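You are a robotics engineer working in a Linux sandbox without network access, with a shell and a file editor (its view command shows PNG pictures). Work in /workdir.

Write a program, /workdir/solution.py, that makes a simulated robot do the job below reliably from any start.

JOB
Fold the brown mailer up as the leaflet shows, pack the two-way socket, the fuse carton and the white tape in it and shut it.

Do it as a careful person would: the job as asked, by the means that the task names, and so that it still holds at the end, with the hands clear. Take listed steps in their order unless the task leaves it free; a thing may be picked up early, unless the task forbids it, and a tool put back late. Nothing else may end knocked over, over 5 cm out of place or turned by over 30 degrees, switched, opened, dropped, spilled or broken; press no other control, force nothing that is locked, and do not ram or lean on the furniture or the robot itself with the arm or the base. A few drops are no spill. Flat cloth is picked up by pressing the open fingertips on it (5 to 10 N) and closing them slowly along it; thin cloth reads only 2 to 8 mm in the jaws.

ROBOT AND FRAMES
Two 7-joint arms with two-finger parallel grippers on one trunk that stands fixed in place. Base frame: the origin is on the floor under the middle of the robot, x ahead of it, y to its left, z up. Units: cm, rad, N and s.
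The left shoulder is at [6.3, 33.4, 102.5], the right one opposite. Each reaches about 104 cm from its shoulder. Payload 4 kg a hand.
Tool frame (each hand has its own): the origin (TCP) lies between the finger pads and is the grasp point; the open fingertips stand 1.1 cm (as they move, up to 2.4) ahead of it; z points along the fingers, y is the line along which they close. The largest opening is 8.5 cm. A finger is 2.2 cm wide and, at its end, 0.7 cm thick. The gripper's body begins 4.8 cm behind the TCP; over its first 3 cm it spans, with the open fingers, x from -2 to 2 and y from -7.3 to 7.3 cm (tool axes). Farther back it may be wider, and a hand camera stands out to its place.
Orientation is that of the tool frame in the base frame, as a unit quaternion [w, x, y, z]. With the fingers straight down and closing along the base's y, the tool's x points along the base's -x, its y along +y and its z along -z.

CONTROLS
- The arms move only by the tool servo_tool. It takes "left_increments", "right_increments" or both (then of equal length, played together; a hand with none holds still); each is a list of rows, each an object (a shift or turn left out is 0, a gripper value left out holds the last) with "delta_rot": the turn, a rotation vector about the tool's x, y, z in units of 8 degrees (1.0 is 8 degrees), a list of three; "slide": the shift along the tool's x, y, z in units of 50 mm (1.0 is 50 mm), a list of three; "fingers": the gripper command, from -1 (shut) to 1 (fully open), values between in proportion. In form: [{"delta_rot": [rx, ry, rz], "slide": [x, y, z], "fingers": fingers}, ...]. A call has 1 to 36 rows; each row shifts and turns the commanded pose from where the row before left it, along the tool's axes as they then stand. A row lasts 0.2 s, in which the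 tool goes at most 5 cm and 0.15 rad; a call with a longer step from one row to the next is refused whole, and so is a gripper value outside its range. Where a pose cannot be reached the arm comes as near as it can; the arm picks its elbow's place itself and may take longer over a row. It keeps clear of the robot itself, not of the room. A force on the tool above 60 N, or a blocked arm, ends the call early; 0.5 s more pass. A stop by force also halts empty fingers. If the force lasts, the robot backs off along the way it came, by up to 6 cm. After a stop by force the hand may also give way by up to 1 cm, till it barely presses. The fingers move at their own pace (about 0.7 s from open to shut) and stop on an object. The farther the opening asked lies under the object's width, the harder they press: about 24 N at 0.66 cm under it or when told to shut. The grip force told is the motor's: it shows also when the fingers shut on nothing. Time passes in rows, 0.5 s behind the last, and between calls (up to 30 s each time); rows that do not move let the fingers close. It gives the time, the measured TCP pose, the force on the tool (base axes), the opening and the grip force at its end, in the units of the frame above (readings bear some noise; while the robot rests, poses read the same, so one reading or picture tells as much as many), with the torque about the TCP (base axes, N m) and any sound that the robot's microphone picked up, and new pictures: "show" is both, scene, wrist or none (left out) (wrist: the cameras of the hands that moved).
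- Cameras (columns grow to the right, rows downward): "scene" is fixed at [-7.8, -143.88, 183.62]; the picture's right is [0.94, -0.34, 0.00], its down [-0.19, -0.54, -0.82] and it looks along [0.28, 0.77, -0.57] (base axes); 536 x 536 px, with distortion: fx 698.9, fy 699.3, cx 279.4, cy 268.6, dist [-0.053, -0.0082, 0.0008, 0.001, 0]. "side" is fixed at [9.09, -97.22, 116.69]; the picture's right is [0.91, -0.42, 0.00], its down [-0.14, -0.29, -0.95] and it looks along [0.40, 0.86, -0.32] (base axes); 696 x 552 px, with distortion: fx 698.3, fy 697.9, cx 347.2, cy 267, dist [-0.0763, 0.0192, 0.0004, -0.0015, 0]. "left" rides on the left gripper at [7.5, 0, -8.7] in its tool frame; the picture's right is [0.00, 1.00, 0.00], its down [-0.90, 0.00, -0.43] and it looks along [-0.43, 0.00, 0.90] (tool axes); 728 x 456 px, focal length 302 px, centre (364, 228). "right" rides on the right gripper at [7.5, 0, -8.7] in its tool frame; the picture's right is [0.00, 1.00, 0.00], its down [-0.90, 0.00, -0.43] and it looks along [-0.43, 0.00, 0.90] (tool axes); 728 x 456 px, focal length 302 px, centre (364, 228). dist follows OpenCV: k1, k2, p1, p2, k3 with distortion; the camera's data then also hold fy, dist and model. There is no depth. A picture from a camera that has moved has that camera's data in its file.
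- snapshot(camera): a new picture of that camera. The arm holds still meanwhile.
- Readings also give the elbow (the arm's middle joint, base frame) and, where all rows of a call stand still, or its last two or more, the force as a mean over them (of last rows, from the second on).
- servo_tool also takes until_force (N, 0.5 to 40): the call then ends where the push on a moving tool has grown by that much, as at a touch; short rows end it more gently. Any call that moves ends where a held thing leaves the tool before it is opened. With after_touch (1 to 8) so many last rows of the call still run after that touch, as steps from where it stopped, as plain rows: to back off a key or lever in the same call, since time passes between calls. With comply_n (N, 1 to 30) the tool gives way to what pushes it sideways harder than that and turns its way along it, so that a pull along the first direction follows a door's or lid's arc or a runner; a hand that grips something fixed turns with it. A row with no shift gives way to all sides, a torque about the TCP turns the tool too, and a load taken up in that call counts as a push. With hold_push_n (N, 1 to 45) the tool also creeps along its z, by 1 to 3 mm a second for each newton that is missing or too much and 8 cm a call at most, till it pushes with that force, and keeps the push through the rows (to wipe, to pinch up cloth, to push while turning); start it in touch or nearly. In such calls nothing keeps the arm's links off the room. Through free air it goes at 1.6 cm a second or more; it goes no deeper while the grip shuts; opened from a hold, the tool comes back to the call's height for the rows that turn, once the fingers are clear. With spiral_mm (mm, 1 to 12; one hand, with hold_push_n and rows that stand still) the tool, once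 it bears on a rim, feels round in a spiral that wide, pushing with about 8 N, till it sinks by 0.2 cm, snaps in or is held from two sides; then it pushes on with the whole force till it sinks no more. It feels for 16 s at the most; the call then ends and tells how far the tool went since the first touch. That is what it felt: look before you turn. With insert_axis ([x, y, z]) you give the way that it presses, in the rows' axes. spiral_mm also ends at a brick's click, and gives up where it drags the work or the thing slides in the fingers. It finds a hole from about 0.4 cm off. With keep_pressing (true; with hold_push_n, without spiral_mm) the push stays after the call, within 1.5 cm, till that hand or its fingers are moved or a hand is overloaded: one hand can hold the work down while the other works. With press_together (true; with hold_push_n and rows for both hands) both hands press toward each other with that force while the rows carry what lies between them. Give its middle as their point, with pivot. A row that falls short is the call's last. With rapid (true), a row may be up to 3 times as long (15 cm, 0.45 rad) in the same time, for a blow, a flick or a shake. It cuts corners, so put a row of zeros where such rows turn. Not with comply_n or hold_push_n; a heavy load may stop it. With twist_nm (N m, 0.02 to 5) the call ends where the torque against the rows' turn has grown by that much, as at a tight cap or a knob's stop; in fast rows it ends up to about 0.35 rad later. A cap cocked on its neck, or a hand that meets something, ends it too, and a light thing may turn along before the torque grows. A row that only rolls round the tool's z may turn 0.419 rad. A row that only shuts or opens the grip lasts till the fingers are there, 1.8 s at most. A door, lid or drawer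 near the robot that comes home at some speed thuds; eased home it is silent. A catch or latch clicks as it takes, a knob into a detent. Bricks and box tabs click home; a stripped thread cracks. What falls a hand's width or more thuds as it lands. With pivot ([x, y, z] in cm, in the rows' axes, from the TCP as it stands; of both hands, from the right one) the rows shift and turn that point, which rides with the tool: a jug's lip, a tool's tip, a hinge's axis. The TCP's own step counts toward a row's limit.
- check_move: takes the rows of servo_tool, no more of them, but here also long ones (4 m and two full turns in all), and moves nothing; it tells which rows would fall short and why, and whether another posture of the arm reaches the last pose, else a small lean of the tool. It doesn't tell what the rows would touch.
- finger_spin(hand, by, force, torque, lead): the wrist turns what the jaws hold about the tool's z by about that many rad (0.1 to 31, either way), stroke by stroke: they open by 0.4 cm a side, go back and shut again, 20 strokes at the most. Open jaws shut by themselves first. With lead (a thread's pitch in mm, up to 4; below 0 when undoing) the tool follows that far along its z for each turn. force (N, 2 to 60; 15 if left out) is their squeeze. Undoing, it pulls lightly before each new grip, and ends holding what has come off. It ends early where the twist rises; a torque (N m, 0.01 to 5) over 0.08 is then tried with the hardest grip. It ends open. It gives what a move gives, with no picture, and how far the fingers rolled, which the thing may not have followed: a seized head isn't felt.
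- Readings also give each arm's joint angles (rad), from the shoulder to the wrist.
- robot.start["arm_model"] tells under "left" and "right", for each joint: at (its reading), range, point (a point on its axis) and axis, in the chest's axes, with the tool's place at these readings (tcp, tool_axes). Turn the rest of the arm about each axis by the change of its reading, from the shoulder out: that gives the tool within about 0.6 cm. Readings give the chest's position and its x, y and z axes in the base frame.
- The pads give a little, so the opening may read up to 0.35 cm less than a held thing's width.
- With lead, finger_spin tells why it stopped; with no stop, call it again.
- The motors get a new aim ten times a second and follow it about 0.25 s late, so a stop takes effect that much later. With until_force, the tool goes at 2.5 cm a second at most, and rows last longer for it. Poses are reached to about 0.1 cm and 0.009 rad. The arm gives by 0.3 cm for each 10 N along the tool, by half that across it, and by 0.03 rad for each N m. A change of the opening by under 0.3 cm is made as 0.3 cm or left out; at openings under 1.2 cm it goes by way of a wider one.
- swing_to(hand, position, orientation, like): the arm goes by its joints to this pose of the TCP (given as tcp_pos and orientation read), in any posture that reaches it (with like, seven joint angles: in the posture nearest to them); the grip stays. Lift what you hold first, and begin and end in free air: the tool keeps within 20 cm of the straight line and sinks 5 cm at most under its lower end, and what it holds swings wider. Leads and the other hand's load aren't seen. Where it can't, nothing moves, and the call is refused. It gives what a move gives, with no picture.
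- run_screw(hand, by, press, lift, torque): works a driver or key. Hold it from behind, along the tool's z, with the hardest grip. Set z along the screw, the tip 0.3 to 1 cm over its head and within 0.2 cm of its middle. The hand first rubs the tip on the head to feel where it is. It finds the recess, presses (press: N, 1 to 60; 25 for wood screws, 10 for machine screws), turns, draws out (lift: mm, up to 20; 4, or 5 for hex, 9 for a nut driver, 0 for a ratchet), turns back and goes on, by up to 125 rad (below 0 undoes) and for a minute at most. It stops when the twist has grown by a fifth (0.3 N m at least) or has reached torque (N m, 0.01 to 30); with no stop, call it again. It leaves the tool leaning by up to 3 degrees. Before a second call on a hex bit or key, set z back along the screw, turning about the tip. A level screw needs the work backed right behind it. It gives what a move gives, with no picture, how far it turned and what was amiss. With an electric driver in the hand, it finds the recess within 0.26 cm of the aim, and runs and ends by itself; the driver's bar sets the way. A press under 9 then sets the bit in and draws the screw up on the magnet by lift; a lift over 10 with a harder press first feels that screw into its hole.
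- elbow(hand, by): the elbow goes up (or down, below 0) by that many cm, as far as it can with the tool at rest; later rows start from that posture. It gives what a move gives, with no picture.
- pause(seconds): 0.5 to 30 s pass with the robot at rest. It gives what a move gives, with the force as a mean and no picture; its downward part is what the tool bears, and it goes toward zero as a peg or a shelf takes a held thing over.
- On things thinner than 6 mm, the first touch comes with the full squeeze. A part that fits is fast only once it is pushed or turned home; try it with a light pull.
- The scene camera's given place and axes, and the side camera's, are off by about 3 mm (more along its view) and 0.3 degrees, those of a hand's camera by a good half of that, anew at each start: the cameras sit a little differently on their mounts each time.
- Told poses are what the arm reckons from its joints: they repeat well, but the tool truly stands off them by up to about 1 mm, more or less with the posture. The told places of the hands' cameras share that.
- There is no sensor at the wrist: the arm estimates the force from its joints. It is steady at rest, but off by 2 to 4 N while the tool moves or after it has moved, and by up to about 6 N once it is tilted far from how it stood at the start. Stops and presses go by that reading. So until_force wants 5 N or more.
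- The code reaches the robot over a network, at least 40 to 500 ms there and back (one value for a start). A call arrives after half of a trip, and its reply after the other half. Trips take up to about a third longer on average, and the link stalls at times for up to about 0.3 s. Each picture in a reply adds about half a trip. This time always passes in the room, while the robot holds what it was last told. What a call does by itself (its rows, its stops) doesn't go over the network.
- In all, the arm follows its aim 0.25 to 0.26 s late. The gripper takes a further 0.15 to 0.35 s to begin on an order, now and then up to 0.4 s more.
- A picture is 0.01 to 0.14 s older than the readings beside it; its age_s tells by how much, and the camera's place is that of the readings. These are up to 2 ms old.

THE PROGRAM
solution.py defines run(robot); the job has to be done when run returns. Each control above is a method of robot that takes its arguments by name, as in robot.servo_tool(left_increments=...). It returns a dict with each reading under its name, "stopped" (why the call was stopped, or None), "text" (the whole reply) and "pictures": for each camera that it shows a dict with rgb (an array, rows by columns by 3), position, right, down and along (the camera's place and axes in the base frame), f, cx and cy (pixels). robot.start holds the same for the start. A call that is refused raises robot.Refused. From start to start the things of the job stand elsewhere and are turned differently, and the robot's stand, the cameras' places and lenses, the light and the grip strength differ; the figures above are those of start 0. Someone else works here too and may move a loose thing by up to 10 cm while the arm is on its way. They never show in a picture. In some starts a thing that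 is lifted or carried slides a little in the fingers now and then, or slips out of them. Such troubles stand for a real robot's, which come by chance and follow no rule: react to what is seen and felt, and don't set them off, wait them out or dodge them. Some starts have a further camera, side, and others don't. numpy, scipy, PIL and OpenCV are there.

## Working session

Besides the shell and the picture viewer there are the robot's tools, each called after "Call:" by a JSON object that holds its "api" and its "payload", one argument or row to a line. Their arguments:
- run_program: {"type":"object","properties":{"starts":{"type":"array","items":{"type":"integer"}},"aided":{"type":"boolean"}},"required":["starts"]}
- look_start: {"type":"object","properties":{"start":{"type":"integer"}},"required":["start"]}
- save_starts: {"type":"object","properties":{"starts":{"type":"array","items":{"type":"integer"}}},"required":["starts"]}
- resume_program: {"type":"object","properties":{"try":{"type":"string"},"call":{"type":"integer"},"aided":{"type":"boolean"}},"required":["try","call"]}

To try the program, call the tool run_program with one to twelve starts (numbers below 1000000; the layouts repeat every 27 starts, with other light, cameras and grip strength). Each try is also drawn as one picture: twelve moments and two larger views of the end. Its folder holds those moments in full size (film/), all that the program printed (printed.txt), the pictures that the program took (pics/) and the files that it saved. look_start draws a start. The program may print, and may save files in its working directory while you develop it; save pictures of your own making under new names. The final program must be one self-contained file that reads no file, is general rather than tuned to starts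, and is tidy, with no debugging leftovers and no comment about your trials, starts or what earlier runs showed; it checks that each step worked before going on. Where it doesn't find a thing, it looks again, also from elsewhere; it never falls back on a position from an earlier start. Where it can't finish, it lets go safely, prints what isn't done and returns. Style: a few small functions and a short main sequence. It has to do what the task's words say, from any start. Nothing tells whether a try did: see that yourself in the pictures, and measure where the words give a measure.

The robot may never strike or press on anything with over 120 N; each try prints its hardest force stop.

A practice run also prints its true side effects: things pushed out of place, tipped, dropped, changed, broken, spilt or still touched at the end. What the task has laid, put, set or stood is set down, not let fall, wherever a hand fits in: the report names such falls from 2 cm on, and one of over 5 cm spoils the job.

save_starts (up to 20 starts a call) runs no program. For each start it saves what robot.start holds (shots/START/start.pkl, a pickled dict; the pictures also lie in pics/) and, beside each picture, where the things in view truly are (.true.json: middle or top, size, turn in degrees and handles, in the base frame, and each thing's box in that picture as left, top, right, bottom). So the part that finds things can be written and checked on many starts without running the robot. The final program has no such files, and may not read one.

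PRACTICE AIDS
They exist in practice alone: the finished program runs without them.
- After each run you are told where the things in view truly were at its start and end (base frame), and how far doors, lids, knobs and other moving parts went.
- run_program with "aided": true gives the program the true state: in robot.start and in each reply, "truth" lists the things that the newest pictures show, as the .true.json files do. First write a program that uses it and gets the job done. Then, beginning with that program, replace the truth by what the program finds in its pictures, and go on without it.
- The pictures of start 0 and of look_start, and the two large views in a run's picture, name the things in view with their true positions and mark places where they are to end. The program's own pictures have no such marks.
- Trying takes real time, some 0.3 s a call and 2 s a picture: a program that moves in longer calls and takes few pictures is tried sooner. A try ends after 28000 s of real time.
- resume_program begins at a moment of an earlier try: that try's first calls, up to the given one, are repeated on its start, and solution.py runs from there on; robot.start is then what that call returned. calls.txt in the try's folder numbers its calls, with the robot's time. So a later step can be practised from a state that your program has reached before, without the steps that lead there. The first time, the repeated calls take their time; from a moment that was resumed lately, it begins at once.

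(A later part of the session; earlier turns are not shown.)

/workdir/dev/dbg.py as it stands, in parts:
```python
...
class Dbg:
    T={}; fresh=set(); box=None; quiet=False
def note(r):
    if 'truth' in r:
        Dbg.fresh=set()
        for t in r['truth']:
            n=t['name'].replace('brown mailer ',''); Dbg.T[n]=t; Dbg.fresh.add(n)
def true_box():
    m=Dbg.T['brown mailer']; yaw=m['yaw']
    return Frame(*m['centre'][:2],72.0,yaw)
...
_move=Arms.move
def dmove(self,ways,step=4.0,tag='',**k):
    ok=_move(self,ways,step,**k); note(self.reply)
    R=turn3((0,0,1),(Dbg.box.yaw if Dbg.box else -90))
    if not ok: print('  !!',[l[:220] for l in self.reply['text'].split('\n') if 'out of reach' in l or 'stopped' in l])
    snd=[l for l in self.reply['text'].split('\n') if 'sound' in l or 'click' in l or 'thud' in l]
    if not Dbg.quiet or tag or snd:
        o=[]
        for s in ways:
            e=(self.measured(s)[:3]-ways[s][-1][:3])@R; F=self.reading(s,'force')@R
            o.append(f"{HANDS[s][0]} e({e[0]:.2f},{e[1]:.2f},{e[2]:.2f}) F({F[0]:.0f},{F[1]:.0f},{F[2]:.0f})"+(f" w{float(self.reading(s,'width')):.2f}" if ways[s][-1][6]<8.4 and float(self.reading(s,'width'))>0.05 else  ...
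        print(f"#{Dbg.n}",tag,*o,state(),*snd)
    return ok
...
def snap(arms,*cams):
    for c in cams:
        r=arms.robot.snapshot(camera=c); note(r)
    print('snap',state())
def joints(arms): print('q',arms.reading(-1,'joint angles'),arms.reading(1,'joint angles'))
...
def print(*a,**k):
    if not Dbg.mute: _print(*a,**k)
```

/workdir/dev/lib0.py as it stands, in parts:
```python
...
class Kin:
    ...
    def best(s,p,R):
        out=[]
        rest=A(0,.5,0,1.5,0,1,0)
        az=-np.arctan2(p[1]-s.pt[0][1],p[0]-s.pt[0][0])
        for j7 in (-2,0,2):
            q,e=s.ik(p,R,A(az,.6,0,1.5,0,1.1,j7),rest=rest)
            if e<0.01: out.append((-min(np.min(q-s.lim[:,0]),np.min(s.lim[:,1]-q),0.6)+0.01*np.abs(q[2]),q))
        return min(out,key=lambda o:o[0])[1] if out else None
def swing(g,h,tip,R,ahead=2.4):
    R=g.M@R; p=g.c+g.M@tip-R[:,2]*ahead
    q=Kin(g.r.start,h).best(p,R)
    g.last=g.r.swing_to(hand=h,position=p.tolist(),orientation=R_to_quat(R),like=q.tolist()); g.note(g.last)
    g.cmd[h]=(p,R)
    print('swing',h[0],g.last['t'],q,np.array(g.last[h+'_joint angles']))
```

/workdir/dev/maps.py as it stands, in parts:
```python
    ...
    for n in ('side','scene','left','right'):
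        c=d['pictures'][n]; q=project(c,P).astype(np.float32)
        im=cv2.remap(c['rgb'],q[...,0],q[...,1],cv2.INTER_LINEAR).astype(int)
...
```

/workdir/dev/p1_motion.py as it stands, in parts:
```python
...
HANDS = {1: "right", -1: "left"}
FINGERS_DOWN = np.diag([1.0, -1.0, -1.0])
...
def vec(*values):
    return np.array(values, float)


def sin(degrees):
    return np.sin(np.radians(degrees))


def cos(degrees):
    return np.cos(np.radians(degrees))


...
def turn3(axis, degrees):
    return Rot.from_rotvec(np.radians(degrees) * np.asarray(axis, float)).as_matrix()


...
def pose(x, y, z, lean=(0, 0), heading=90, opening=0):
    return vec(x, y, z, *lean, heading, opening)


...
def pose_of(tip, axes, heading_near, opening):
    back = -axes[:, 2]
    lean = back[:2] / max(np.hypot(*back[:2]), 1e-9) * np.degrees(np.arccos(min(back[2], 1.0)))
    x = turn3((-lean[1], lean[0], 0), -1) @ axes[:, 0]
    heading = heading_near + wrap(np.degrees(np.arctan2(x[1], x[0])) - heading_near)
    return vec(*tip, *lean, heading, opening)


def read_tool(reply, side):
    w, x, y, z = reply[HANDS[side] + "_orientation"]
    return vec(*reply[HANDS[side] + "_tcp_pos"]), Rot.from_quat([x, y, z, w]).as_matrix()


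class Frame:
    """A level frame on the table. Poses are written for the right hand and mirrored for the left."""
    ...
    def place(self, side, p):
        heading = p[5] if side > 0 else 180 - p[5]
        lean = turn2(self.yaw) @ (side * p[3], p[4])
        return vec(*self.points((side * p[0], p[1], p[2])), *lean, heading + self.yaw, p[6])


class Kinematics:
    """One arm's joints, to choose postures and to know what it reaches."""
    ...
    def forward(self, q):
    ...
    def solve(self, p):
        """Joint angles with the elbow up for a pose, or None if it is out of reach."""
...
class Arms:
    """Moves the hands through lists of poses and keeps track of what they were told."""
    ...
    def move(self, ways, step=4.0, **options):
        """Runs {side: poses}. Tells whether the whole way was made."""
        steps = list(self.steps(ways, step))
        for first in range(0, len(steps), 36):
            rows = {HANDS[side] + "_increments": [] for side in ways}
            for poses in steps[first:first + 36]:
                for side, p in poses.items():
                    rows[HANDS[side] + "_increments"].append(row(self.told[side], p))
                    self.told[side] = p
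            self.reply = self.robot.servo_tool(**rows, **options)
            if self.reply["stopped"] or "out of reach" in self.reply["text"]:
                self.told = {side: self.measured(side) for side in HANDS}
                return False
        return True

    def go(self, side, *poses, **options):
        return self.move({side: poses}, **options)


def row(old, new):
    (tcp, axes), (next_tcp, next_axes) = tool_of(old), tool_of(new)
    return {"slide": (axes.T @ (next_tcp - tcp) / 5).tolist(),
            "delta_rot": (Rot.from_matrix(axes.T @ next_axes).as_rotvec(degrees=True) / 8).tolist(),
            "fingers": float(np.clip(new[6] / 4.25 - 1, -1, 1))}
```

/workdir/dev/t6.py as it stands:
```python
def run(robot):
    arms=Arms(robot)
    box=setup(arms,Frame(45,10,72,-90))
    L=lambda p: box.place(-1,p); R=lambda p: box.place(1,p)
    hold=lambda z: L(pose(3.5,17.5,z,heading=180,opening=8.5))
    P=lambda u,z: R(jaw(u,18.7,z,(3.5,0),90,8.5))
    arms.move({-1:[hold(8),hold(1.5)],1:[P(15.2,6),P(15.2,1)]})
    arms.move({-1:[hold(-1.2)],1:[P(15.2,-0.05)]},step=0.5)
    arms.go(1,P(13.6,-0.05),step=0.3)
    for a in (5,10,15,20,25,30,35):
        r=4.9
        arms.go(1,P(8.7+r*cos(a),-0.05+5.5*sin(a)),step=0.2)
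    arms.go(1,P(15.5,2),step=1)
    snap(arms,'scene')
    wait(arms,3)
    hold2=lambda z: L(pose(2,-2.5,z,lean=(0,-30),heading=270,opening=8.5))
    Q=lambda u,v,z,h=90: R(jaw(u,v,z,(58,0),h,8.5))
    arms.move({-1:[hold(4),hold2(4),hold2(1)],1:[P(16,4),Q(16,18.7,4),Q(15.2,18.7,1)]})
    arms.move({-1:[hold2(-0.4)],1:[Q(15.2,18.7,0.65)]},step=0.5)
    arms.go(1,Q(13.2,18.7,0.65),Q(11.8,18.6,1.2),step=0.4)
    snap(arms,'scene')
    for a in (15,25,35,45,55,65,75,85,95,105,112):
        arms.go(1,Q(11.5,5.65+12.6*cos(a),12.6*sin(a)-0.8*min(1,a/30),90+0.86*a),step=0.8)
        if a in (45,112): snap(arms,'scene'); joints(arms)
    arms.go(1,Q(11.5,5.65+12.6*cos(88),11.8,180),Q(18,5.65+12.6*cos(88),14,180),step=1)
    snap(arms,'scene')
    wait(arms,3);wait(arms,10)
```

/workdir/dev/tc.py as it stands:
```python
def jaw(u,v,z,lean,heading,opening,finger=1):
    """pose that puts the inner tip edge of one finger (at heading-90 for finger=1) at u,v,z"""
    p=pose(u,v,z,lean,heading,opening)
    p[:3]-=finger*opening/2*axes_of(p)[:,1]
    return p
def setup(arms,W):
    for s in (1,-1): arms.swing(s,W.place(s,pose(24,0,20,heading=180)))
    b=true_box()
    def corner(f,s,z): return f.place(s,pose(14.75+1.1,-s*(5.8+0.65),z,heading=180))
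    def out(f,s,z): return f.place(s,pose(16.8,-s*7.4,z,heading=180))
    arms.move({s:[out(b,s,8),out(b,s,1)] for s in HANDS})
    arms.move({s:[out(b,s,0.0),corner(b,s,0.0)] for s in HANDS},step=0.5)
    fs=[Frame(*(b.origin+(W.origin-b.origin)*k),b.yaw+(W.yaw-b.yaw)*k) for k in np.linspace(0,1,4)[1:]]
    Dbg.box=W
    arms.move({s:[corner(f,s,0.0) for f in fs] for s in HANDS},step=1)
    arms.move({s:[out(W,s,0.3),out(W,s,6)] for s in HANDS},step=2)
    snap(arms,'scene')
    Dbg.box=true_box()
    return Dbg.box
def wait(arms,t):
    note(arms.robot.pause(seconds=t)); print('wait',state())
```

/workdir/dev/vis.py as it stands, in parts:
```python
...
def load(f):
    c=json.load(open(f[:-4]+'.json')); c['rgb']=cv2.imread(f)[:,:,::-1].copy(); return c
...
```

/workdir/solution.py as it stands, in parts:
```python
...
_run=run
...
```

View /workdir/runs/018_start1/film.png

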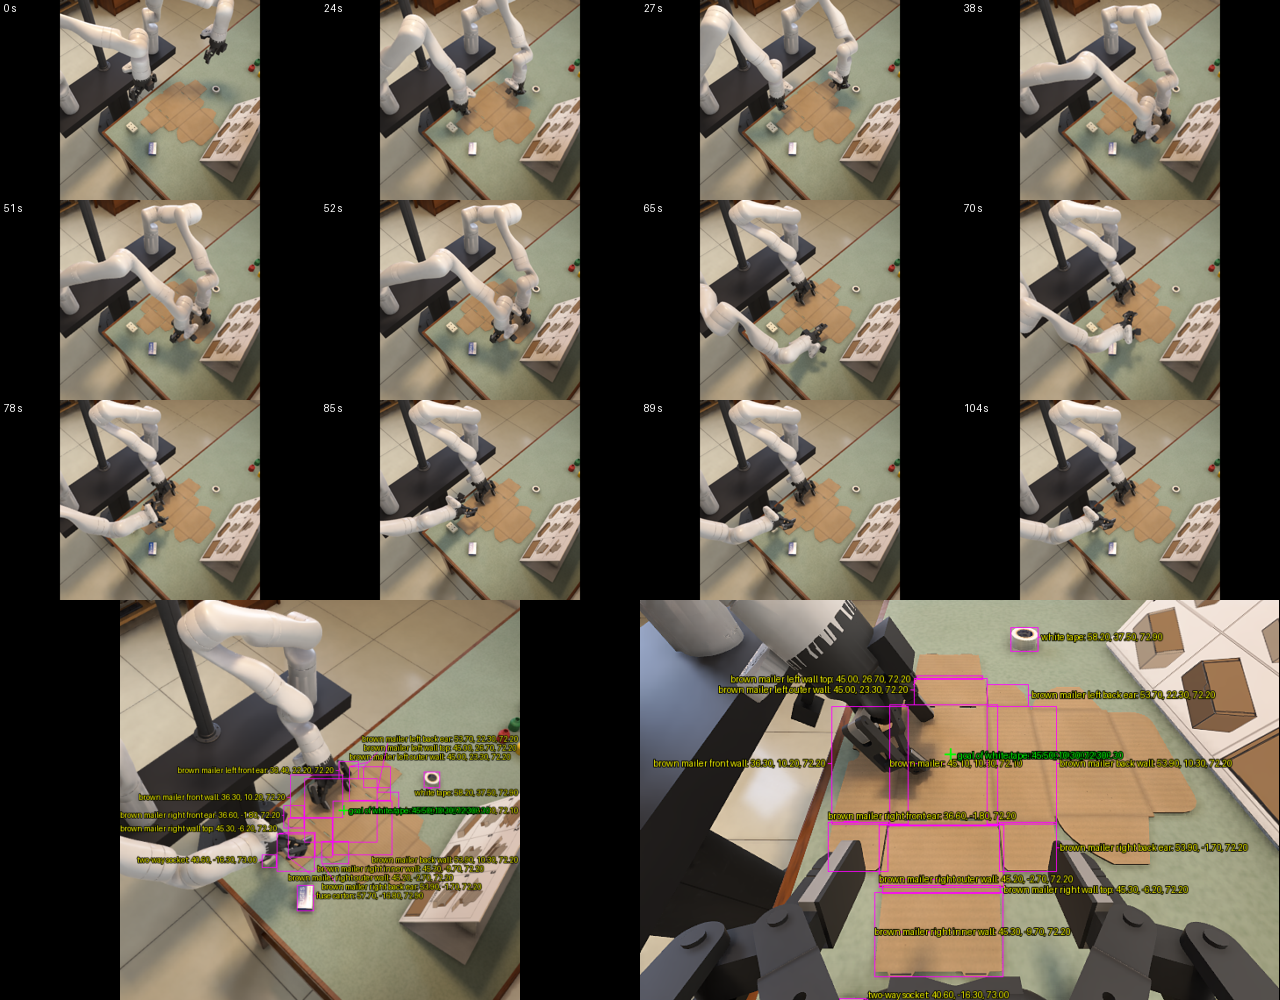

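```bash
cd /workdir; cat > dev/p2_model.py <<'E'


# ---------------------------------------------------------------- the blank
# Its frame has u to the right and v toward the lid, from the middle of the base.

CARD = 0.3
WALL_V, SIDE_U, EAR_U, WING_U = 5.65, 9.83, 9.48, 8.7
LID_V, TUCK_V, HEIGHT = 11.97, 22.93, 6.31


def mirrored(half):
    return half + [(-u, v) for u, v in half[::-1]]


def make_panels():
    """name: (parent, a point on its crease, the way out from the crease, outline when flat)"""
    notch = [(1.1 * sin(a), -11.95 + 1.1 * cos(a)) for a in (15, 50, 90)]
    panels = {
        "base": (None, None, None, mirrored([(SIDE_U, -WALL_V), (SIDE_U, WALL_V)])),
        "front": ("base", (0, -WALL_V), (0, -1), mirrored(notch + [(9.55, -11.95), (9.55, -WALL_V)])),
        "back": ("base", (0, WALL_V), (0, 1), mirrored([(9.55, WALL_V), (9.55, LID_V)])),
        "lid": ("back", (0, LID_V), (0, 1), mirrored([(8.8, LID_V), (8.8, TUCK_V)])),
        "tuck": ("lid", (0, TUCK_V), (0, 1), mirrored([(8.3, TUCK_V), (8.3, 26.7), (7.7, 28.1), (6.3, 28.7)]))}
    ear = [(EAR_U, 5.95), (14.75, 5.95), (14.75, 10.2), (12.3, 11.6), (EAR_U, 11.7)]
    inner = [(16.81, 5.4), (22.95, 5.1), (22.95, 3.9), (23.2, 3.7), (23.2, 2.2), (22.95, 2.0)]
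    for s in HANDS:
        for name, parent, crease, outline in [
                ("front ear", "front", EAR_U, [(u, -v) for u, v in ear]),
                ("back ear", "back", EAR_U, ear),
                ("wing", "lid", WING_U, [(8.7, 12.25), (11, 13), (13, 15.2), (14.2, 17), (14.2, 20.45), (8.7, 22.4)]),
                ("outer", "base", SIDE_U, [(SIDE_U, -5.8), (16.14, -5.8), (16.14, 5.8), (SIDE_U, 5.8)]),
                ("top", ("outer", s), 16.14, [(16.14, -5.8), (16.81, -5.8), (16.81, 5.8), (16.14, 5.8)]),
                ("inner", ("top", s), 16.81, inner + [(u, -v) for u, v in inner[::-1]])]:
            panels[name, s] = (parent, (s * crease, 0), (s, 0), [(s * u, v) for u, v in outline])
    return panels


PANELS = make_panels()


def folded(name, angles, points=None, z=CARD / 2):
    """Where points of a panel (by default its outline) are, with the creases at these angles."""
    points = np.asarray(PANELS[name][3] if points is None else points, float)
    points = np.concatenate([points[..., :2], np.full(points.shape[:-1] + (1,), z)], -1)
    while name != "base":
        parent, crease, (du, dv), _ = PANELS[name]
        pivot = vec(*crease, CARD / 2)
        points = (points - pivot) @ turn3((dv, -du, 0), angles.get(name, 0)).T + pivot
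        name = parent
    return points
E
cat > dev/fake.py <<'E'
"""dry run: python3 dev/fake.py START  (runs solution.py against ideal kinematics, prints clearances)"""
import sys,pickle,json,glob,os,numpy as np,importlib.util
from scipy.spatial import ConvexHull,cKDTree
from scipy.spatial.transform import Rotation as Rot
os.chdir('/tmp')
sp=importlib.util.spec_from_file_location('S','/workdir/solution.py'); S=importlib.util.module_from_spec(sp); sp.loader.exec_module(S)
def surf(P,d=0.35):
    P=np.array(P,float); H=ConvexHull(P); o=[]
    for a,b,c in P[H.simplices]:
        n=int(max(np.linalg.norm(b-a),np.linalg.norm(c-a),np.linalg.norm(c-b))/d)+1
        i,j=np.mgrid[:n+1,:n+1]; m=i+j<=n
        o.append(a+np.outer(i[m]/n,b-a)+np.outer(j[m]/n,c-a))
    o=np.vstack(o); return o[np.unique(np.round(o/(d*0.7)),axis=0,return_index=True)[1]]
def link(pts,r,hx):
    return [(x,y+r*np.cos(t),z+r*np.sin(t)) for y,z in pts for t in np.arange(8)*np.pi/4 for x in (-hx,hx)]
def cyl(r,z0,z1): return [(r*np.cos(t),r*np.sin(t),z) for t in np.arange(16)*np.pi/8 for z in (z0,z1)]
CACHE={}
def hand(w):
    w=round(w*4)/4
    if w in CACHE: return CACHE[w]
    Z=13.84; th=np.arcsin((w/2+0.75-1.32)/5.75); py,pz=1.32+5.75*np.sin(th),6.09+5.75*np.cos(th); tip=pz+4.45
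    da=np.radians(40.06)-th-np.radians(6.7); cy,cz=3.06+3.17*np.cos(da),5.49+3.17*np.sin(da)
    parts={}
    for s,n in ((1,'+'),(-1,'-')):
        M=np.array([1,s,1])
        parts['pad'+n]=np.array([(x,y,z) for x in (-1.1,1.1) for y in (w/2,w/2+0.65) for z in (tip,tip-3.75)])*M
        parts['fing'+n]=np.array(link([(py,pz),(py+1.8,pz-0.65)],0.6,1.35)+[(x,y,tip-0.65) for x in (-0.8,0.8) for y in (w/2+0.6,w/2+1.22)])*M
        parts['coup'+n]=np.array(link([(py+1.8,pz-0.65),(cy,cz)],0.62,1.35))*M
        parts['driv'+n]=np.array(link([(3.06,5.49),(cy,cz)],0.65,1.35))*M
        parts['knuck'+n]=np.array(link([(1.32,6.09),(py,pz)],0.6,1.95))*M
    parts['base']=cyl(3.75,-1,3)+[(x,y,z) for x in (-3,3) for y in (-4.2,4.2) for z in (4,6.3)]+[(x,y,7.5) for x in (-1.9,1.9) for y in (-2,2)]
    parts['wrist']=cyl(4.6,-21,-1)
    Rc=Rot.from_euler('y',-25.5,degrees=True).as_matrix()
    parts['cam']=[np.array([7.5,0,Z-8.7])+Rc@np.array([x,y,z]) for x in (-2.1,2.1) for y in (-2.1,2.1) for z in (0,-2.4)]+[(3.5,y,1) for y in (-1,1)]
    parts['vis']=[(x,y,z) for x in (3,7.2) for y in (-4.5,4.5) for z in (-1.5,-4.5)]
    P=[surf(v,0.2 if k[:3] in('pad','fin') else 0.35 if k not in('wrist','vis') else 0.7)-[0,0,Z] for k,v in parts.items()]
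    N=np.concatenate([[k]*len(p) for k,p in zip(parts,P)]); CACHE[w]=np.vstack(P),N
    return CACHE[w]
def panel_cloud(angles):
    import cv2
    out={}
    for n,(_,_,_,o) in S.PANELS.items():
        o=np.array(o,np.float32); g=np.mgrid[o[:,0].min():o[:,0].max():0.2,o[:,1].min():o[:,1].max():0.2].reshape(2,-1).T
        g=g[[cv2.pointPolygonTest(o,(float(a),float(b)),False)>=0 for a,b in g]]
        e=np.vstack([np.linspace(a,b,int(np.linalg.norm(b-a)/0.2)+2) for a,b in zip(o,np.roll(o,-1,0))])
        out[n]=np.vstack([g,e])
    return out
FLAT=panel_cloud({})
class Fake:
    class Refused(Exception): pass
    def __init__(s,n):
        s.start=pickle.load(open(f'/workdir/shots/{n}/start.pkl','rb')); s.t=0
        s.K={k:S.Kinematics(s.start,k) for k in S.HANDS}; s.q={k:s.K[k].at.copy() for k in S.HANDS}
        s.T={k:list(S.read_tool(s.start,k)) for k in S.HANDS}; s.w={k:8.5 for k in S.HANDS}; s.n=0; s.key=None
        t=[x for f in glob.glob(f'/workdir/shots/{n}/pics/*.true.json') for x in (lambda t:t if isinstance(t,list) else t['things'])(json.load(open(f)))]
        s.start['truth']=[x for x in t if 'now' not in x]
    def reply(s):
        r={'stopped':None,'text':'','t':s.t,'pictures':{}}
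        for k,h in S.HANDS.items():
            r.update({h+'_tcp_pos':s.T[k][0],h+'_orientation':np.roll(Rot.from_matrix(s.T[k][1]).as_quat(),1),h+'_force':[0,0,0],h+'_width':s.w[k],h+'_joint angles':s.q[k],h+'_grip_force':0})
        return r
    def follow(s,k):
        K,q=s.K[k],s.q[k]; tcp,tool=s.T[k]
        for i in range(12):
            at,ax,pts,axes=K.forward(q); e=np.r_[(tcp-at)/30,Rot.from_matrix(tool@ax.T).as_rotvec()]
            if np.linalg.norm(e)<2e-3: break
            J=np.vstack([np.cross(axes,at-pts).T/30,axes.T]); q=np.clip(q+J.T@np.linalg.solve(J@J.T+1e-3*np.eye(6),e),*K.limits.T)
        s.q[k]=q; return np.linalg.norm(e)
    def panels(s):
        A=S.Dbg.angles; b=S.Dbg.box; key=(repr(A),tuple(b.origin) if b else 0)
        if key!=s.key:
            s.key=key; s.trees={}
            if b:
                for n in S.PANELS:
                    P=S.folded(n,A,FLAT[n])
                    if P[:,2].max()>0.5: s.trees[n]=cKDTree(b.points(P))
        return s.trees
    def check(s,moving,best):
        C={}
        for k in S.HANDS:
            P,N=hand(s.w[k]); C[k]=P@s.T[k][1].T+s.T[k][0],N
        def put(key,d,info):
            if d<best.get(key,(1e9,))[0]: best[key]=(d,info)
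        d,i=cKDTree(C[1][0]).query(C[-1][0],distance_upper_bound=2.5); j=d.argmin()
        if d[j]<2.5: put('HANDS',d[j],f"l.{C[-1][1][j]}/r.{C[1][1][i[j]]}")
        for k in S.HANDS:
            P,N=C[k]; m=np.array([n[:3] not in('pad','fin') for n in N]); h=S.HANDS[k][0]
            j=P[m,2].argmin()
            if P[m,2][j]<73: put(h+'/table',P[m,2][j]-72,N[m][j])
            for n,t in s.panels().items():
                d,_=t.query(P,distance_upper_bound=1.2); j=d.argmin()
                if d[j]<1.2: put(h+'/'+(n if isinstance(n,str) else 'rl'[n[1]<0]+n[0].replace(' ','')),d[j]-0.15,N[j])
    def servo_tool(s,**k):
        R={side:k[h+'_increments'] for side,h in S.HANDS.items() if h+'_increments' in k}; best={}; n=len(list(R.values())[0]); bad={}
        for i in range(n):
            for side,rows in R.items():
                r=rows[i]; p,A=s.T[side]; sl=np.array(r['slide'])*5; ro=np.radians(np.array(r['delta_rot'])*8)
                if np.linalg.norm(sl)>5 or np.linalg.norm(ro)>(0.419 if np.hypot(*ro[:2])<1e-6 else 0.15): print('ROW TOO LONG',sl,ro)
                s.T[side]=[p+A@sl,A@Rot.from_rotvec(ro).as_matrix()]; s.w[side]=(r['fingers']+1)*4.25
                e=s.follow(side); m=np.minimum(s.q[side]-s.K[side].limits[:,0],s.K[side].limits[:,1]-s.q[side])
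                if e>0.01 or m.min()<0.12: bad[S.HANDS[side][0]]=f"j{m.argmin()+1}={s.q[side][m.argmin()]:.2f}"+(' UNREACHED' if e>0.01 else '')
            if i%max(1,n//6)==0 or i==n-1: s.check(R,best)
        s.t+=0.2*n+0.7; s.n+=1
        if best or bad: print(f"#{s.n} {S.Dbg.tag}",*[f"{k}:{v[0]:.1f}({v[1]})" for k,v in best.items()],bad or '')
        return s.reply()
    def swing_to(s,hand,position,orientation,like):
        k=1 if hand=='right' else -1; s.q[k]=np.array(like); s.T[k]=[np.array(position),Rot.from_quat(np.roll(orientation,-1)).as_matrix()]; s.n+=1; s.t+=8
        return s.reply()
    def snapshot(s,camera): s.n+=1; return {'pictures':{}}
    def pause(s,seconds): s.n+=1; s.t+=seconds; return s.reply()
if __name__=='__main__':
    f=Fake(int(sys.argv[1])); S.Dbg.mute=True; S.Dbg.dry=True; S.note(f.start); S._run(f); print('time',f.t,'calls',f.n)
E
python3 - <<'E'
s=open('/workdir/dev/dbg.py').read()
s=s.replace("T={}; fresh=set(); box=None; quiet=False","T={}; fresh=set(); box=None; quiet=False; angles={}; dry=False; tag=''")
s=s.replace("    ok=_move(self,ways,step,**k); note(self.reply)","    Dbg.tag=tag; ok=_move(self,ways,step,**k); note(self.reply)")
s+='''
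def assume(**a):
    for k,v in a.items():
        k=k.replace('_',' '); Dbg.angles[(k[2:],1 if k[0]=='r' else -1) if k[1]==' ' else k]=v
'''
open('/workdir/dev/dbg.py','w').write(s)
s=open('/workdir/dev/tc.py').read()
s=s.replace("    Dbg.box=true_box()\n","    Dbg.box=W if Dbg.dry else true_box()\n").replace("    b=true_box()\n","    b=true_box(); Dbg.quiet=True\n").replace("    return Dbg.box","    Dbg.quiet=False\n    return Dbg.box")
open('/workdir/dev/tc.py','w').write(s)
E
dev/mk p1_motion.py p2_model.py dbg.py tc.py t6.py; time python3 dev/fake.py 1
```

```text
#8  HANDS:0.0(l.cam/r.driv-) 
#9  HANDS:0.0(l.cam/r.driv-) 
#10  HANDS:0.0(l.cam/r.driv-) 
#11  HANDS:0.0(l.cam/r.driv-) 
#12  HANDS:0.0(l.cam/r.base) 
#13  HANDS:0.0(l.cam/r.driv-) 
#14  HANDS:0.0(l.cam/r.driv-) 
#15  HANDS:0.0(l.cam/r.coup-) 
#16  HANDS:0.0(l.cam/r.coup-) 
#17  HANDS:0.0(l.cam/r.fing-) 
#18  HANDS:0.0(l.cam/r.fing-) 
#21  HANDS:0.0(l.cam/r.coup-) r/table:0.9(coup+) 
#22  r/table:0.6(coup+) 
#23  r/table:0.6(coup+) 
time 83.59999999999995 calls 41
real	0m3.966s
user	0m3.978s
sys	0m0.087s
```

```bash
cd /workdir; sed -i 's/hold=lambda z: L(pose(3.5,17.5,z,heading=180,opening=8.5))/hold=lambda z: L(pose(6,18.7,z,lean=(4,0),heading=270,opening=0))/' dev/t6.py; sed -i 's/    for a in (15,25,35,45,55,65,75,85,95,105,112):/&\n        assume(back=a-8,lid=8,r_wing=17)/' dev/t6.py; dev/mk p1_motion.py p2_model.py dbg.py tc.py t6.py; python3 dev/fake.py 1; R="'018_start1',7" dev/mk p1_motion.py p2_model.py dbg.py tc.py t6.py; head -9 runs/018_start1/calls.txt; ls runs/018_start1
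```

```text
#14  HANDS:2.4(l.driv-/r.coup-) 
#15  HANDS:2.3(l.driv-/r.coup-) 
#16  HANDS:2.1(l.driv-/r.coup-) 
#17  HANDS:2.0(l.driv-/r.coup-) 
#21  r/table:0.9(coup+) 
#22  r/table:0.6(coup+) 
#23  r/table:0.6(coup+) 
#25  r/rwing:-0.1(pad+) 
#26  r/rwing:-0.1(pad+) 
#27  r/rwing:0.1(pad+) 
#28  r/rwing:0.1(pad+) 
#30  r/rwing:0.2(pad+) 
#31  r/rwing:0.1(pad+) 
#32  r/rwing:-0.0(pad+) 
#33  r/rwing:-0.1(pad+) 
#34  r/rwing:-0.1(pad+) 
#35  r/rwing:-0.1(pad+) 
#36  r/rwing:-0.1(pad+) 
#38  r/rwing:0.2(pad+) 
time 81.99999999999996 calls 41
1 4.7 s swing_to
2 17.9 s swing_to
3 20.2 s servo_tool
4 22.2 s servo_tool
5 24.4 s servo_tool
6 26.1 s servo_tool
7 26.6 s snapshot
8 30.6 s servo_tool
9 32.7 s servo_tool
calls.txt
film
film.png
pics
printed.txt
replies.pkl
solution.py
```

Call:
{"api": "resume_program", "payload": {
  "try": "018_start1",
  "call": 7,
  "aided": true
}}

```text
start 1: the program ran to its end; ended at 101 s after 34 calls; force stops 0; side effects: order box is still touched; picture: runs/019_start1/film.png
truly, at the start (base frame, cm): brown mailer middle [47.3, 12.1, 72.2], turned -94.0 degrees; two-way socket middle [40.6, -16.3, 73.0], turned 0.0 degrees; brown mailer inside top [47.7, 12.0, 72.3], turned -94.0 degrees; fuse carton middle [57.7, -16.8, 72.9], turned 133.0 degrees; white tape middle [58.2, 37.5, 72.9], turned 35.0 degrees; brown mailer left inner wall middle [48.5, 31.9, 72.2], turned to -0.0 degrees (shut 90.0, open 0.0); brown mailer left wall top middle [48.3, 28.5, 72.2], turned to -0.0 degrees (shut 90.0, open 0.0); brown mailer left outer wall middle [48.1, 25.0, 72.2], turned to 0.0 degrees (shut 90.0, open 0.0); brown mailer left back ear middle [56.7, 23.5, 72.2], turned to -0.0 degrees (shut 90.0, open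 0.0); brown mailer right inner wall middle [46.1, -7.8, 72.2], turned to -0.0 degrees (shut 90.0, open 0.0); brown mailer left front ear middle [39.4, 24.6, 72.2], turned to -0.0 degrees (shut 90.0, open 0.0); brown mailer right wall top middle [46.3, -4.4, 72.2], turned to -0.0 degrees (shut 90.0, open 0.0); brown mailer right outer wall middle [46.5, -0.9, 72.2], turned to 0.0 degrees (shut 90.0, open 0.0); brown mailer left lid wing middle [65.4, 22.0, 72.2], turned to -0.0 degrees (shut 90.0, open 0.0); brown mailer right front ear middle [37.9, 0.6, 72.2], turned to -0.0 degrees (shut 90.0, open 0.0); brown mailer right back ear middle [55.2, -0.5, 72.2], turned to -0.0 degrees (shut 90.0, open 0.0)
truly, at the end (base frame, cm): brown mailer middle [45.1, 10.0, 72.1], turned -90.0 degrees; two-way socket middle [40.6, -16.3, 73.0], turned 0.0 degrees; brown mailer inside top [45.5, 10.0, 72.3], turned -90.0 degrees; fuse carton middle [57.7, -16.8, 72.9], turned 133.0 degrees; white tape middle [58.2, 37.5, 72.9], turned 35.0 degrees; brown mailer front wall middle [36.4, 10.0, 72.2], turned to 0.1 degrees (shut 90.0, open 0.0); brown mailer left front ear middle [36.5, 22.0, 72.2], turned to 0.0 degrees (shut 90.0, open 0.0); brown mailer left outer wall middle [45.1, 23.0, 72.2], turned to 0.0 degrees (shut 90.0, open 0.0); brown mailer back wall middle [53.9, 10.0, 72.9], turned to 13.8 degrees (shut 90.0, open 0.0); brown mailer right inner wall middle [45.2, -9.9, 72.2], turned to -0.0 degrees (shut 90.0, open 0.0); brown mailer right wall top middle [45.2, -6.5, 72.2], turned to -0.0 degrees (shut 90.0, open 0.0); brown mailer left wall top middle [45.1, 26.5, 72.2], turned to 0.0 degrees (shut 90.0, open 0.0); brown mailer right front ear middle [36.5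, -2.0, 72.2], turned to 0.0 degrees (shut 90.0, open 0.0); brown mailer right outer wall middle [45.2, -3.0, 72.2], turned to 0.0 degrees (shut 90.0, open 0.0); brown mailer left back ear middle [53.7, 22.0, 72.9], turned to 0.2 degrees (shut 90.0, open 0.0); brown mailer right back ear middle [53.7, -2.0, 72.9], turned to 0.0 degrees (shut 90.0, open 0.0)
truly, parts that move: brown mailer left inner wall turns from 90 (shut) to 0 (open) degrees: -0 at the start, -0 to -0 on the way, 0 at the end; brown mailer left wall top turns from 90 (shut) to 0 (open) degrees: -0 at the start, -0 to -0 on the way, 0 at the end; brown mailer left outer wall turns from 90 (shut) to 0 (open) degrees: 0 at the start, 0 to 0 on the way, 0 at the end; brown mailer left back ear turns from 90 (shut) to 0 (open) degrees: -0 at the start, -0 to 0.2 on the way, 0.2 at the end; brown mailer right inner wall turns from 90 (shut) to 0 (open) degrees: -0 at the start, -0 to -0 on the way, -0 at the end; brown mailer left front ear turns from 90 (shut) to 0 (open) degrees: -0 at the start, -0 to -0 on the way, 0 at the end; brown mailer right wall top turns from 90 (shut) to 0 (open) degrees: -0 at the start, -0 to -0 on the way, -0 at the end; brown mailer right outer wall turns from 90 (shut) to 0 (open) degrees: 0 at the start, 0 to 0 on the way, 0 at the end
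#8  l e(0.05,0.00,0.03) F(-1,-0,1) r e(0.00,0.05,-0.07) F(-0,-0,1) M(0.0,0.0) y0 
#9  l e(0.02,0.03,1.41) F(-5,-8,24) r e(0.01,-0.05,0.11) F(0,-0,2) M(0.0,0.1) y0 
#10  r e(0.44,0.03,-0.00) F(7,-2,1) M(0.0,0.1) y0 
#11  r e(0.43,0.03,-0.14) F(6,-0,-2) M(0.0,0.1) y0 rwing=3
#12  r e(0.43,0.01,-0.06) F(6,0,-3) M(0.0,0.1) y0 rwing=9
#13  r e(0.43,0.02,-0.09) F(6,0,-2) M(0.0,0.1) y0 rwing=14
#14  r e(0.45,0.02,-0.21) F(6,-1,-2) M(0.0,0.1) y0 rwing=18
#15  r e(0.41,0.04,-0.15) F(6,-1,-2) M(0.0,0.1) y0 rwing=24
#16  r e(0.35,-0.01,-0.05) F(5,-1,-2) M(0.0,0.1) y0 rwing=29
#17  r e(0.30,-0.02,-0.04) F(5,-1,-2) M(0.0,0.1) y0 rwing=34
#18  r e(0.03,0.07,-0.04) F(1,1,0) M(0.0,0.1) y0 rwing=12
snap M(0.0,0.1) y0 rwing=12
wait M(0.0,0.1) y0 rwing=12
#21  l e(-0.01,0.03,0.03) F(-1,-0,0) r e(0.02,0.01,-0.02) F(-0,-0,2) M(0.0,0.1) y0 rwing=12
#22  l e(0.03,0.02,1.12) F(-2,-3,29) r e(-0.00,0.04,-0.01) F(-0,-0,4) M(0.0,0.1) y0 rwing=12
#23  r e(0.05,0.03,-0.00) F(3,0,1) M(0.0,0.1) y0 rwing=23
snap M(0.0,0.1) y0 rwing=23
#25  r e(0.03,0.06,0.01) F(1,1,0) M(0.0,0.1) y0 bw=6 lid=3 rwing=29
#26  r e(0.04,0.02,-0.06) F(2,-0,-1) M(0.0,0.1) y0 bw=12 lid=6 rwing=30
#27  r e(0.06,0.02,0.01) F(1,2,0) M(0.0,0.1) y0 bw=19 lid=9 rwing=34
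#28  r e(0.03,0.01,-0.07) F(1,3,1) M(0.0,0.1) y0 bw=28 lid=10 rwing=40
snap M(0.0,0.1) y0 bw=28 lid=10 rwing=40
q [ 1.29  0.91  0.68  2.38  0.3  -0.39  1.93] [-0.22  1.07 -0.58  1.6  -0.89  0.67  1.37]
#30  r e(0.09,0.02,-0.05) F(1,3,0) M(0.0,0.1) y0 bw=37 lid=9 rwing=44
#31  r e(0.08,0.05,-0.02) F(1,3,2) M(0.0,0.1) y0 bw=45 lid=9 rwing=50
#32  r e(0.07,-0.02,-0.02) F(1,3,3) M(0.0,0.1) y0 bw=51 lid=8 rwing=60
#33  r e(0.04,-0.02,0.01) F(0,2,3) M(0.0,0.1) y0 bw=14
#34  r e(0.07,0.02,-0.04) F(-1,1,3) M(0.0,0.1) y0 bw=14
#35  r e(0.06,-0.04,-0.01) F(1,0,3) M(0.0,0.1) y0 bw=14
#36  r e(0.08,-0.03,0.03) F(-1,1,4) M(0.0,0.1) y0 bw=14
snap M(0.0,0.1) y0 bw=14
q [ 1.29  0.91  0.68  2.38  0.3  -0.39  1.93] [-0.56  1.22 -1.04  2.13 -0.66  0.11  2.36]
#38  r e(0.07,-0.05,-0.13) F(-0,-0,2) M(0.0,0.1) y0 bw=14
snap M(0.0,0.1) y0 bw=14
wait M(0.0,0.1) y0 bw=14
wait M(0.0,0.1) y0 bw=14
```

```bash
cd /workdir; python3 - <<'E'
s=open('dev/t6.py').read()
i=s.index("    arms.go(1,Q(13.2,18.7,0.65)")
s=s[:i]+'''    def C(a,u=8.6):
        A=turn3((1,0,0),a); axes=A@turn3((0,1,0),80)@turn3((0,0,1),90)@FINGERS_DOWN
        p=pose_of(vec(u,5.65+12.6*cos(a),12.6*sin(a)),axes,90+a,8.5)
        return R(jaw(*p[:3],p[3:5],p[5],8.5))
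    arms.go(1,Q(13.2,18.7,0.65),R(jaw(12,18.5,1.3,(66,0),90,8.5)),C(10,10.5),C(11),step=0.5)
    snap(arms,'right')
    now=11
    for top in (40,65,90,115,130):
        assume(back=top-7,lid=8,r_wing=20)
        arms.go(1,*[C(a) for a in np.linspace(now,top,12)[1:]],step=1,tag=f'top {top}')
        now=max(top-55,11); assume(back=now+10,lid=0)
        arms.go(1,*[C(a) for a in np.linspace(top,now,12)[1:]],step=1)
    joints(arms)
    wait(arms,3);wait(arms,10)
'''
open('dev/t6.py','w').write(s)
E
R="'019_start1',22" dev/mk p1_motion.py p2_model.py dbg.py tc.py t6.py; python3 dev/fake.py 1
```

```text
#14  HANDS:2.4(l.driv-/r.coup-) 
#15  HANDS:2.3(l.driv-/r.coup-) 
#16  HANDS:2.1(l.driv-/r.coup-) 
#17  HANDS:2.0(l.driv-/r.coup-) 
#21  r/table:0.9(coup+) 
#22  r/table:0.6(coup+) 
#23  r/table:-0.2(coup+) 
#25 top 40 r/table:0.5(coup+) r/rwing:-0.1(pad+) r/lid:-0.1(pad+) 
#26  r/rwing:-0.1(knuck+) r/lid:-0.1(pad+) r/table:-0.1(coup+) 
#27 top 65 r/table:0.4(coup+) r/lid:-0.1(pad-) r/rwing:-0.1(pad+) r/tuck:0.5(fing-) 
#28  r/rwing:-0.1(coup+) r/lid:0.1(pad+) r/table:-0.1(coup+) 
#29 top 90 r/table:0.7(coup+) r/lid:-0.1(fing-) r/tuck:0.9(fing-) r/rwing:-0.1(pad+) {'r': 'j7=3.05'}
#30  r/rwing:-0.1(knuck+) r/lid:0.2(pad+) {'r': 'j7=2.98'}
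#31 top 115 r/lid:-0.1(fing-) r/tuck:1.0(fing-) r/rwing:-0.1(fing+) HANDS:2.0(l.coup-/r.pad-) {'r': 'j7=3.05'}
#32  HANDS:2.0(l.coup-/r.pad-) r/rwing:-0.1(fing+) r/lid:0.2(pad+) {'r': 'j2=2.09'}
#33 top 130 l/lid:1.0(base) l/tuck:-0.1(wrist) r/lid:-0.1(pad-) r/rwing:-0.1(fing+) r/tuck:0.4(fing-) HANDS:1.9(l.coup-/r.pad-) r/table:-1.6(wrist) {'r': 'j2=2.20 UNREACHED'}
#34  HANDS:1.9(l.coup-/r.pad-) r/table:-0.9(wrist) r/rwing:-0.1(fing+) r/lid:0.2(pad+) {'r': 'j2=2.08'}
time 111.39999999999993 calls 36
```

```bash
cd /workdir; python3 - <<'E'
s=open('dev/t6.py').read()
i=s.index("    def C(a,u=8.6):"); j=s.index("    snap(arms,'right')")
s=s[:i]+'''    def C(a,u=8.6):
        beta,gamma=(np.interp(a,(12,50,90,130),y) for y in ((14,20,30,32),(90,65,85,105)))
        z=-vec(cos(beta),sin(beta)*cos(gamma),sin(beta)*sin(gamma)); y=vec(0,sin(a),-cos(a)); y-=z*(y@z); y/=np.linalg.norm(y)
        p=pose_of(vec(u,5.65+12.6*cos(a),12.6*sin(a)),np.c_[np.cross(y,z),y,z],90+a,8.5)
        return R(jaw(*p[:3],p[3:5],p[5],8.5))
    arms.go(1,Q(13.2,18.7,0.65),R(jaw(12,18.5,1.5,(63,0),90,8.5)),C(11.5,10.5),C(12),step=0.5)
'''+s[j:].replace('now=11','now=12').replace('55,11','55,12')
open('dev/t6.py','w').write(s)
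E
R="'019_start1',22" dev/mk p1_motion.py p2_model.py dbg.py tc.py t6.py; python3 dev/fake.py 1 | tail -12
```

```text
#23  r/table:0.5(coup+) 
#25 top 40 r/rwing:-0.1(pad+) r/lid:-0.1(pad+) 
#26  r/rwing:-0.1(knuck+) r/lid:-0.1(pad+) r/table:0.6(coup+) 
#27 top 65 r/rwing:-0.1(pad+) r/lid:-0.1(fing-) r/tuck:0.5(fing-) 
#28  r/rwing:-0.1(fing+) r/lid:0.0(pad+) r/table:0.6(coup+) 
#29 top 90 r/lid:-0.1(pad+) r/rwing:-0.1(pad+) 
#30  r/rwing:-0.1(pad+) r/lid:0.1(fing+) 
#31 top 115 r/lid:-0.1(pad+) r/rwing:-0.1(pad-) r/tuck:1.0(pad-) 
#32  r/rwing:-0.1(fing+) r/lid:-0.1(fing+) 
#33 top 130 l/lid:1.0(base) l/tuck:-0.1(wrist) r/lid:-0.1(pad+) r/tuck:0.9(fing-) r/rwing:-0.1(fing+) {'r': 'j7=2.96'}
#34  r/rwing:-0.1(fing+) r/lid:-0.1(fing+) {'r': 'j7=2.94'}
time 111.59999999999994 calls 36
```

Call:
{"api": "resume_program", "payload": {
  "try": "019_start1",
  "call": 22,
  "aided": true
}}

```text
start 1: the program ran to its end; ended at 129 s after 14 calls; force stops 0; side effects: order box is still touched; order box lid is still touched; picture: runs/020_start1/film.png
truly, at the start (base frame, cm): brown mailer middle [47.3, 12.1, 72.2], turned -94.0 degrees; two-way socket middle [40.6, -16.3, 73.0], turned 0.0 degrees; brown mailer inside top [47.7, 12.0, 72.3], turned -94.0 degrees; fuse carton middle [57.7, -16.8, 72.9], turned 133.0 degrees; white tape middle [58.2, 37.5, 72.9], turned 35.0 degrees; brown mailer left inner wall middle [48.5, 31.9, 72.2], turned to -0.0 degrees (shut 90.0, open 0.0); brown mailer left wall top middle [48.3, 28.5, 72.2], turned to -0.0 degrees (shut 90.0, open 0.0); brown mailer left outer wall middle [48.1, 25.0, 72.2], turned to 0.0 degrees (shut 90.0, open 0.0); brown mailer left back ear middle [56.7, 23.5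, 72.2], turned to -0.0 degrees (shut 90.0, open 0.0); brown mailer right inner wall middle [46.1, -7.8, 72.2], turned to -0.0 degrees (shut 90.0, open 0.0); brown mailer left front ear middle [39.4, 24.6, 72.2], turned to -0.0 degrees (shut 90.0, open 0.0); brown mailer right wall top middle [46.3, -4.4, 72.2], turned to -0.0 degrees (shut 90.0, open 0.0); brown mailer right outer wall middle [46.5, -0.9, 72.2], turned to 0.0 degrees (shut 90.0, open 0.0); brown mailer left lid wing middle [65.4, 22.0, 72.2], turned to -0.0 degrees (shut 90.0, open 0.0); brown mailer right front ear middle [37.9, 0.6, 72.2], turned to -0.0 degrees (shut 90.0, open 0.0); brown mailer right back ear middle [55.2, -0.5, 72.2], turned to -0.0 degrees (shut 90.0, open 0.0)
truly, at the end (base frame, cm): brown mailer middle [45.2, 10.0, 72.1], turned -90.0 degrees; two-way socket middle [40.6, -16.3, 73.0], turned 0.0 degrees; brown mailer inside top [45.6, 10.0, 72.3], turned -90.0 degrees; fuse carton middle [57.7, -16.8, 72.9], turned 133.0 degrees; white tape middle [58.2, 37.5, 72.9], turned 35.0 degrees; brown mailer right lid wing middle [53.3, -0.9, 83.7], turned to 14.0 degrees (shut 90.0, open 0.0); brown mailer front wall middle [36.4, 10.0, 72.2], turned to 0.2 degrees (shut 90.0, open 0.0); brown mailer back wall middle [51.7, 10.0, 75.2], turned to 74.8 degrees (shut 90.0, open 0.0); brown mailer lid middle [53.8, 10.0, 83.6], turned to 1.8 degrees (shut 90.0, open 0.0); brown mailer right back ear middle [51.7, -2.0, 75.1], turned to 0.0 degrees (shut 90.0, open 0.0); brown mailer left front ear middle [36.5, 22.0, 72.2], turned to 0.1 degrees (shut 90.0, open 0.0); brown mailer left outer wall middle [45.1, 23.0, 72.2], turned to 0.1 degrees (shut 90.0, open 0.0); brown mailer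 tuck flap middle [55.7, 10.1, 91.6], turned to -1.3 degrees (shut 90.0, open 0.0); brown mailer left back ear middle [51.6, 22.0, 75.1], turned to 0.2 degrees (shut 90.0, open 0.0); brown mailer right outer wall middle [45.2, -3.0, 72.2], turned to 0.1 degrees (shut 90.0, open 0.0); brown mailer left wall top middle [45.1, 26.5, 72.2], turned to -0.0 degrees (shut 90.0, open 0.0)
truly, parts that move: brown mailer left inner wall turns from 90 (shut) to 0 (open) degrees: -0 at the start, -0 to -0 on the way, 0 at the end; brown mailer left wall top turns from 90 (shut) to 0 (open) degrees: -0 at the start, -0 to -0 on the way, -0 at the end; brown mailer left outer wall turns from 90 (shut) to 0 (open) degrees: 0 at the start, 0 to 0.1 on the way, 0.1 at the end; brown mailer left back ear turns from 90 (shut) to 0 (open) degrees: -0 at the start, -0 to 0.2 on the way, 0.2 at the end; brown mailer right inner wall turns from 90 (shut) to 0 (open) degrees: -0 at the start, -0 to -0 on the way, -0 at the end; brown mailer left front ear turns from 90 (shut) to 0 (open) degrees: -0 at the start, -0 to 0.1 on the way, 0.1 at the end; brown mailer right wall top turns from 90 (shut) to 0 (open) degrees: -0 at the start, -0 to -0 on the way, -0 at the end; brown mailer right outer wall turns from 90 (shut) to 0 (open) degrees: 0 at the start, 0 to 0.1 on the way, 0.1 at the end
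#23  r e(0.10,0.08,-0.10) F(6,1,3) M(0.0,0.2) y0 bw=9 lid=4 rwing=21
snap M(0.0,0.2) y0 bw=9 lid=4 rwing=21
#25 top 40 r e(0.20,0.05,-0.06) F(2,2,0) M(-0.1,0.2) y1 bw=36 lid=8 rwing=19
#26  r e(0.02,-0.01,-0.01) F(0,0,3) M(-0.1,0.2) y1 bw=14 rwing=17
#27 top 65 r e(0.05,0.06,-0.01) F(-1,3,3) M(-0.1,0.2) y1 bw=63 lid=7 rwing=14
#28  r e(0.00,0.03,-0.05) F(-1,-1,4) M(-0.1,0.2) y1 bw=24 rwing=14
#29 top 90 r e(0.06,0.02,0.01) F(-0,3,5) M(-0.1,0.2) y1 bw=89 lid=6 rwing=14
#30  r e(0.10,-0.01,-0.09) F(1,-0,4) M(-0.1,0.2) y1 bw=39 rwing=14
#31 top 115 r e(0.06,0.07,-0.03) F(-1,2,4) M(-0.1,0.2) y1 bw=114 lid=5 rwing=14
#32  r e(0.08,0.09,-0.07) F(1,-1,4) M(-0.1,0.2) y1 bw=60 lid=2 rwing=15
#33 top 130 r e(0.05,0.97,0.48) F(-3,15,16) M(0.0,0.2) y0 bw=131 lid=-7 rwing=14
#34  r e(0.11,0.14,-0.08) F(0,1,3) M(0.0,0.2) y0 bw=75 lid=2 rwing=14
q [ 1.29  0.91  0.68  2.38  0.3  -0.39  1.93] [-0.37  1.15 -0.81  1.74 -0.74  0.61  1.99]
wait M(0.0,0.2) y0 bw=75 lid=2 rwing=14
wait M(0.0,0.2) y0 bw=75 lid=2 rwing=14
```

```bash
cd /workdir; cat > dev/t7.py <<'E'
def run(robot):
    arms=Arms(robot)
    box=setup(arms,Frame(45,10,72,-90))
    L=lambda p: box.place(-1,p); R=lambda p: box.place(1,p)
    hold=lambda z: L(pose(3,2.8,z,lean=(0,14),heading=270,opening=8.5))
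    P=lambda v,z,ramp=3.5,w=8.5: R(jaw(5.5,v,z,(0,-ramp),0,w))
    arms.move({-1:[hold(8),hold(1.5)],1:[P(-13,6),P(-13,1)]})
    arms.move({-1:[hold(-1.4)],1:[P(-13,-0.05)]},step=0.5)
    arms.go(1,P(-11.0,-0.05),step=0.3)
    A=lambda a,r,**k: P(-5.65-r*cos(a),-0.05+r*sin(a)*(6.3/r if a<36 else 1),**k)
    for a in (10,20,25,30,35):
        arms.go(1,A(a,5.3),step=0.2)
    arms.go(1,P(-13,3),step=1)
    arms.go(1,P(-13,1,20,3),P(-13,0.3,20,3),P(-11.5,0.3,20,3),step=1)
    def B(a,r=5.0):
        ramp=np.interp(a,(0,90,170),(20,15,0)); off=np.interp(a,(60,90,180),(0,0.15,0.6))
        return P(-5.65-r*cos(a)-off*sin(a),0.15+r*sin(a)-off*cos(a),ramp,3 if a<125 else 3)
    arms.go(1,*[P(-5.65-r*cos(a),r*sin(a)-0.4,20,3) for a,r in ((15,5.7),(30,5.6),(45,5.3))],step=0.5)
    now=45
    for top,t in ((60,0),(90,0),(90,25),(90,0),(90,0),(120,0)):
        assume(front=top)
        arms.go(1,*[B(a) for a in np.linspace(now,top,8)],step=0.7,tag=f'top {top}')
        if t: wait(arms,t)
        now=top*0.4-5
        arms.go(1,*[B(a) for a in np.linspace(top,now,8)[1:]],step=0.7)
    wait(arms,20)
E
R="'019_start1',7" dev/mk p1_motion.py p2_model.py dbg.py tc.py t7.py; python3 dev/fake.py 1 | tail -22
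```

```text
#19 top 60 r/front:-0.1(pad+) 
#20  r/front:-0.1(pad-) 
#21 top 90 r/front:-0.1(pad-) 
#22  r/front:-0.1(pad-) 
#23 top 90 r/front:-0.1(fing-) 
#25  r/front:-0.1(pad-) 
#26 top 90 r/front:-0.1(fing-) 
#27  r/front:-0.1(pad-) 
#28 top 90 r/front:-0.1(fing-) 
#29  r/front:-0.1(pad-) 
#30 top 120 r/front:0.1(pad-) HANDS:0.9(l.vis/r.base) 
#31  HANDS:1.0(l.vis/r.base) r/front:0.1(pad-) 
time 132.3 calls 32
```

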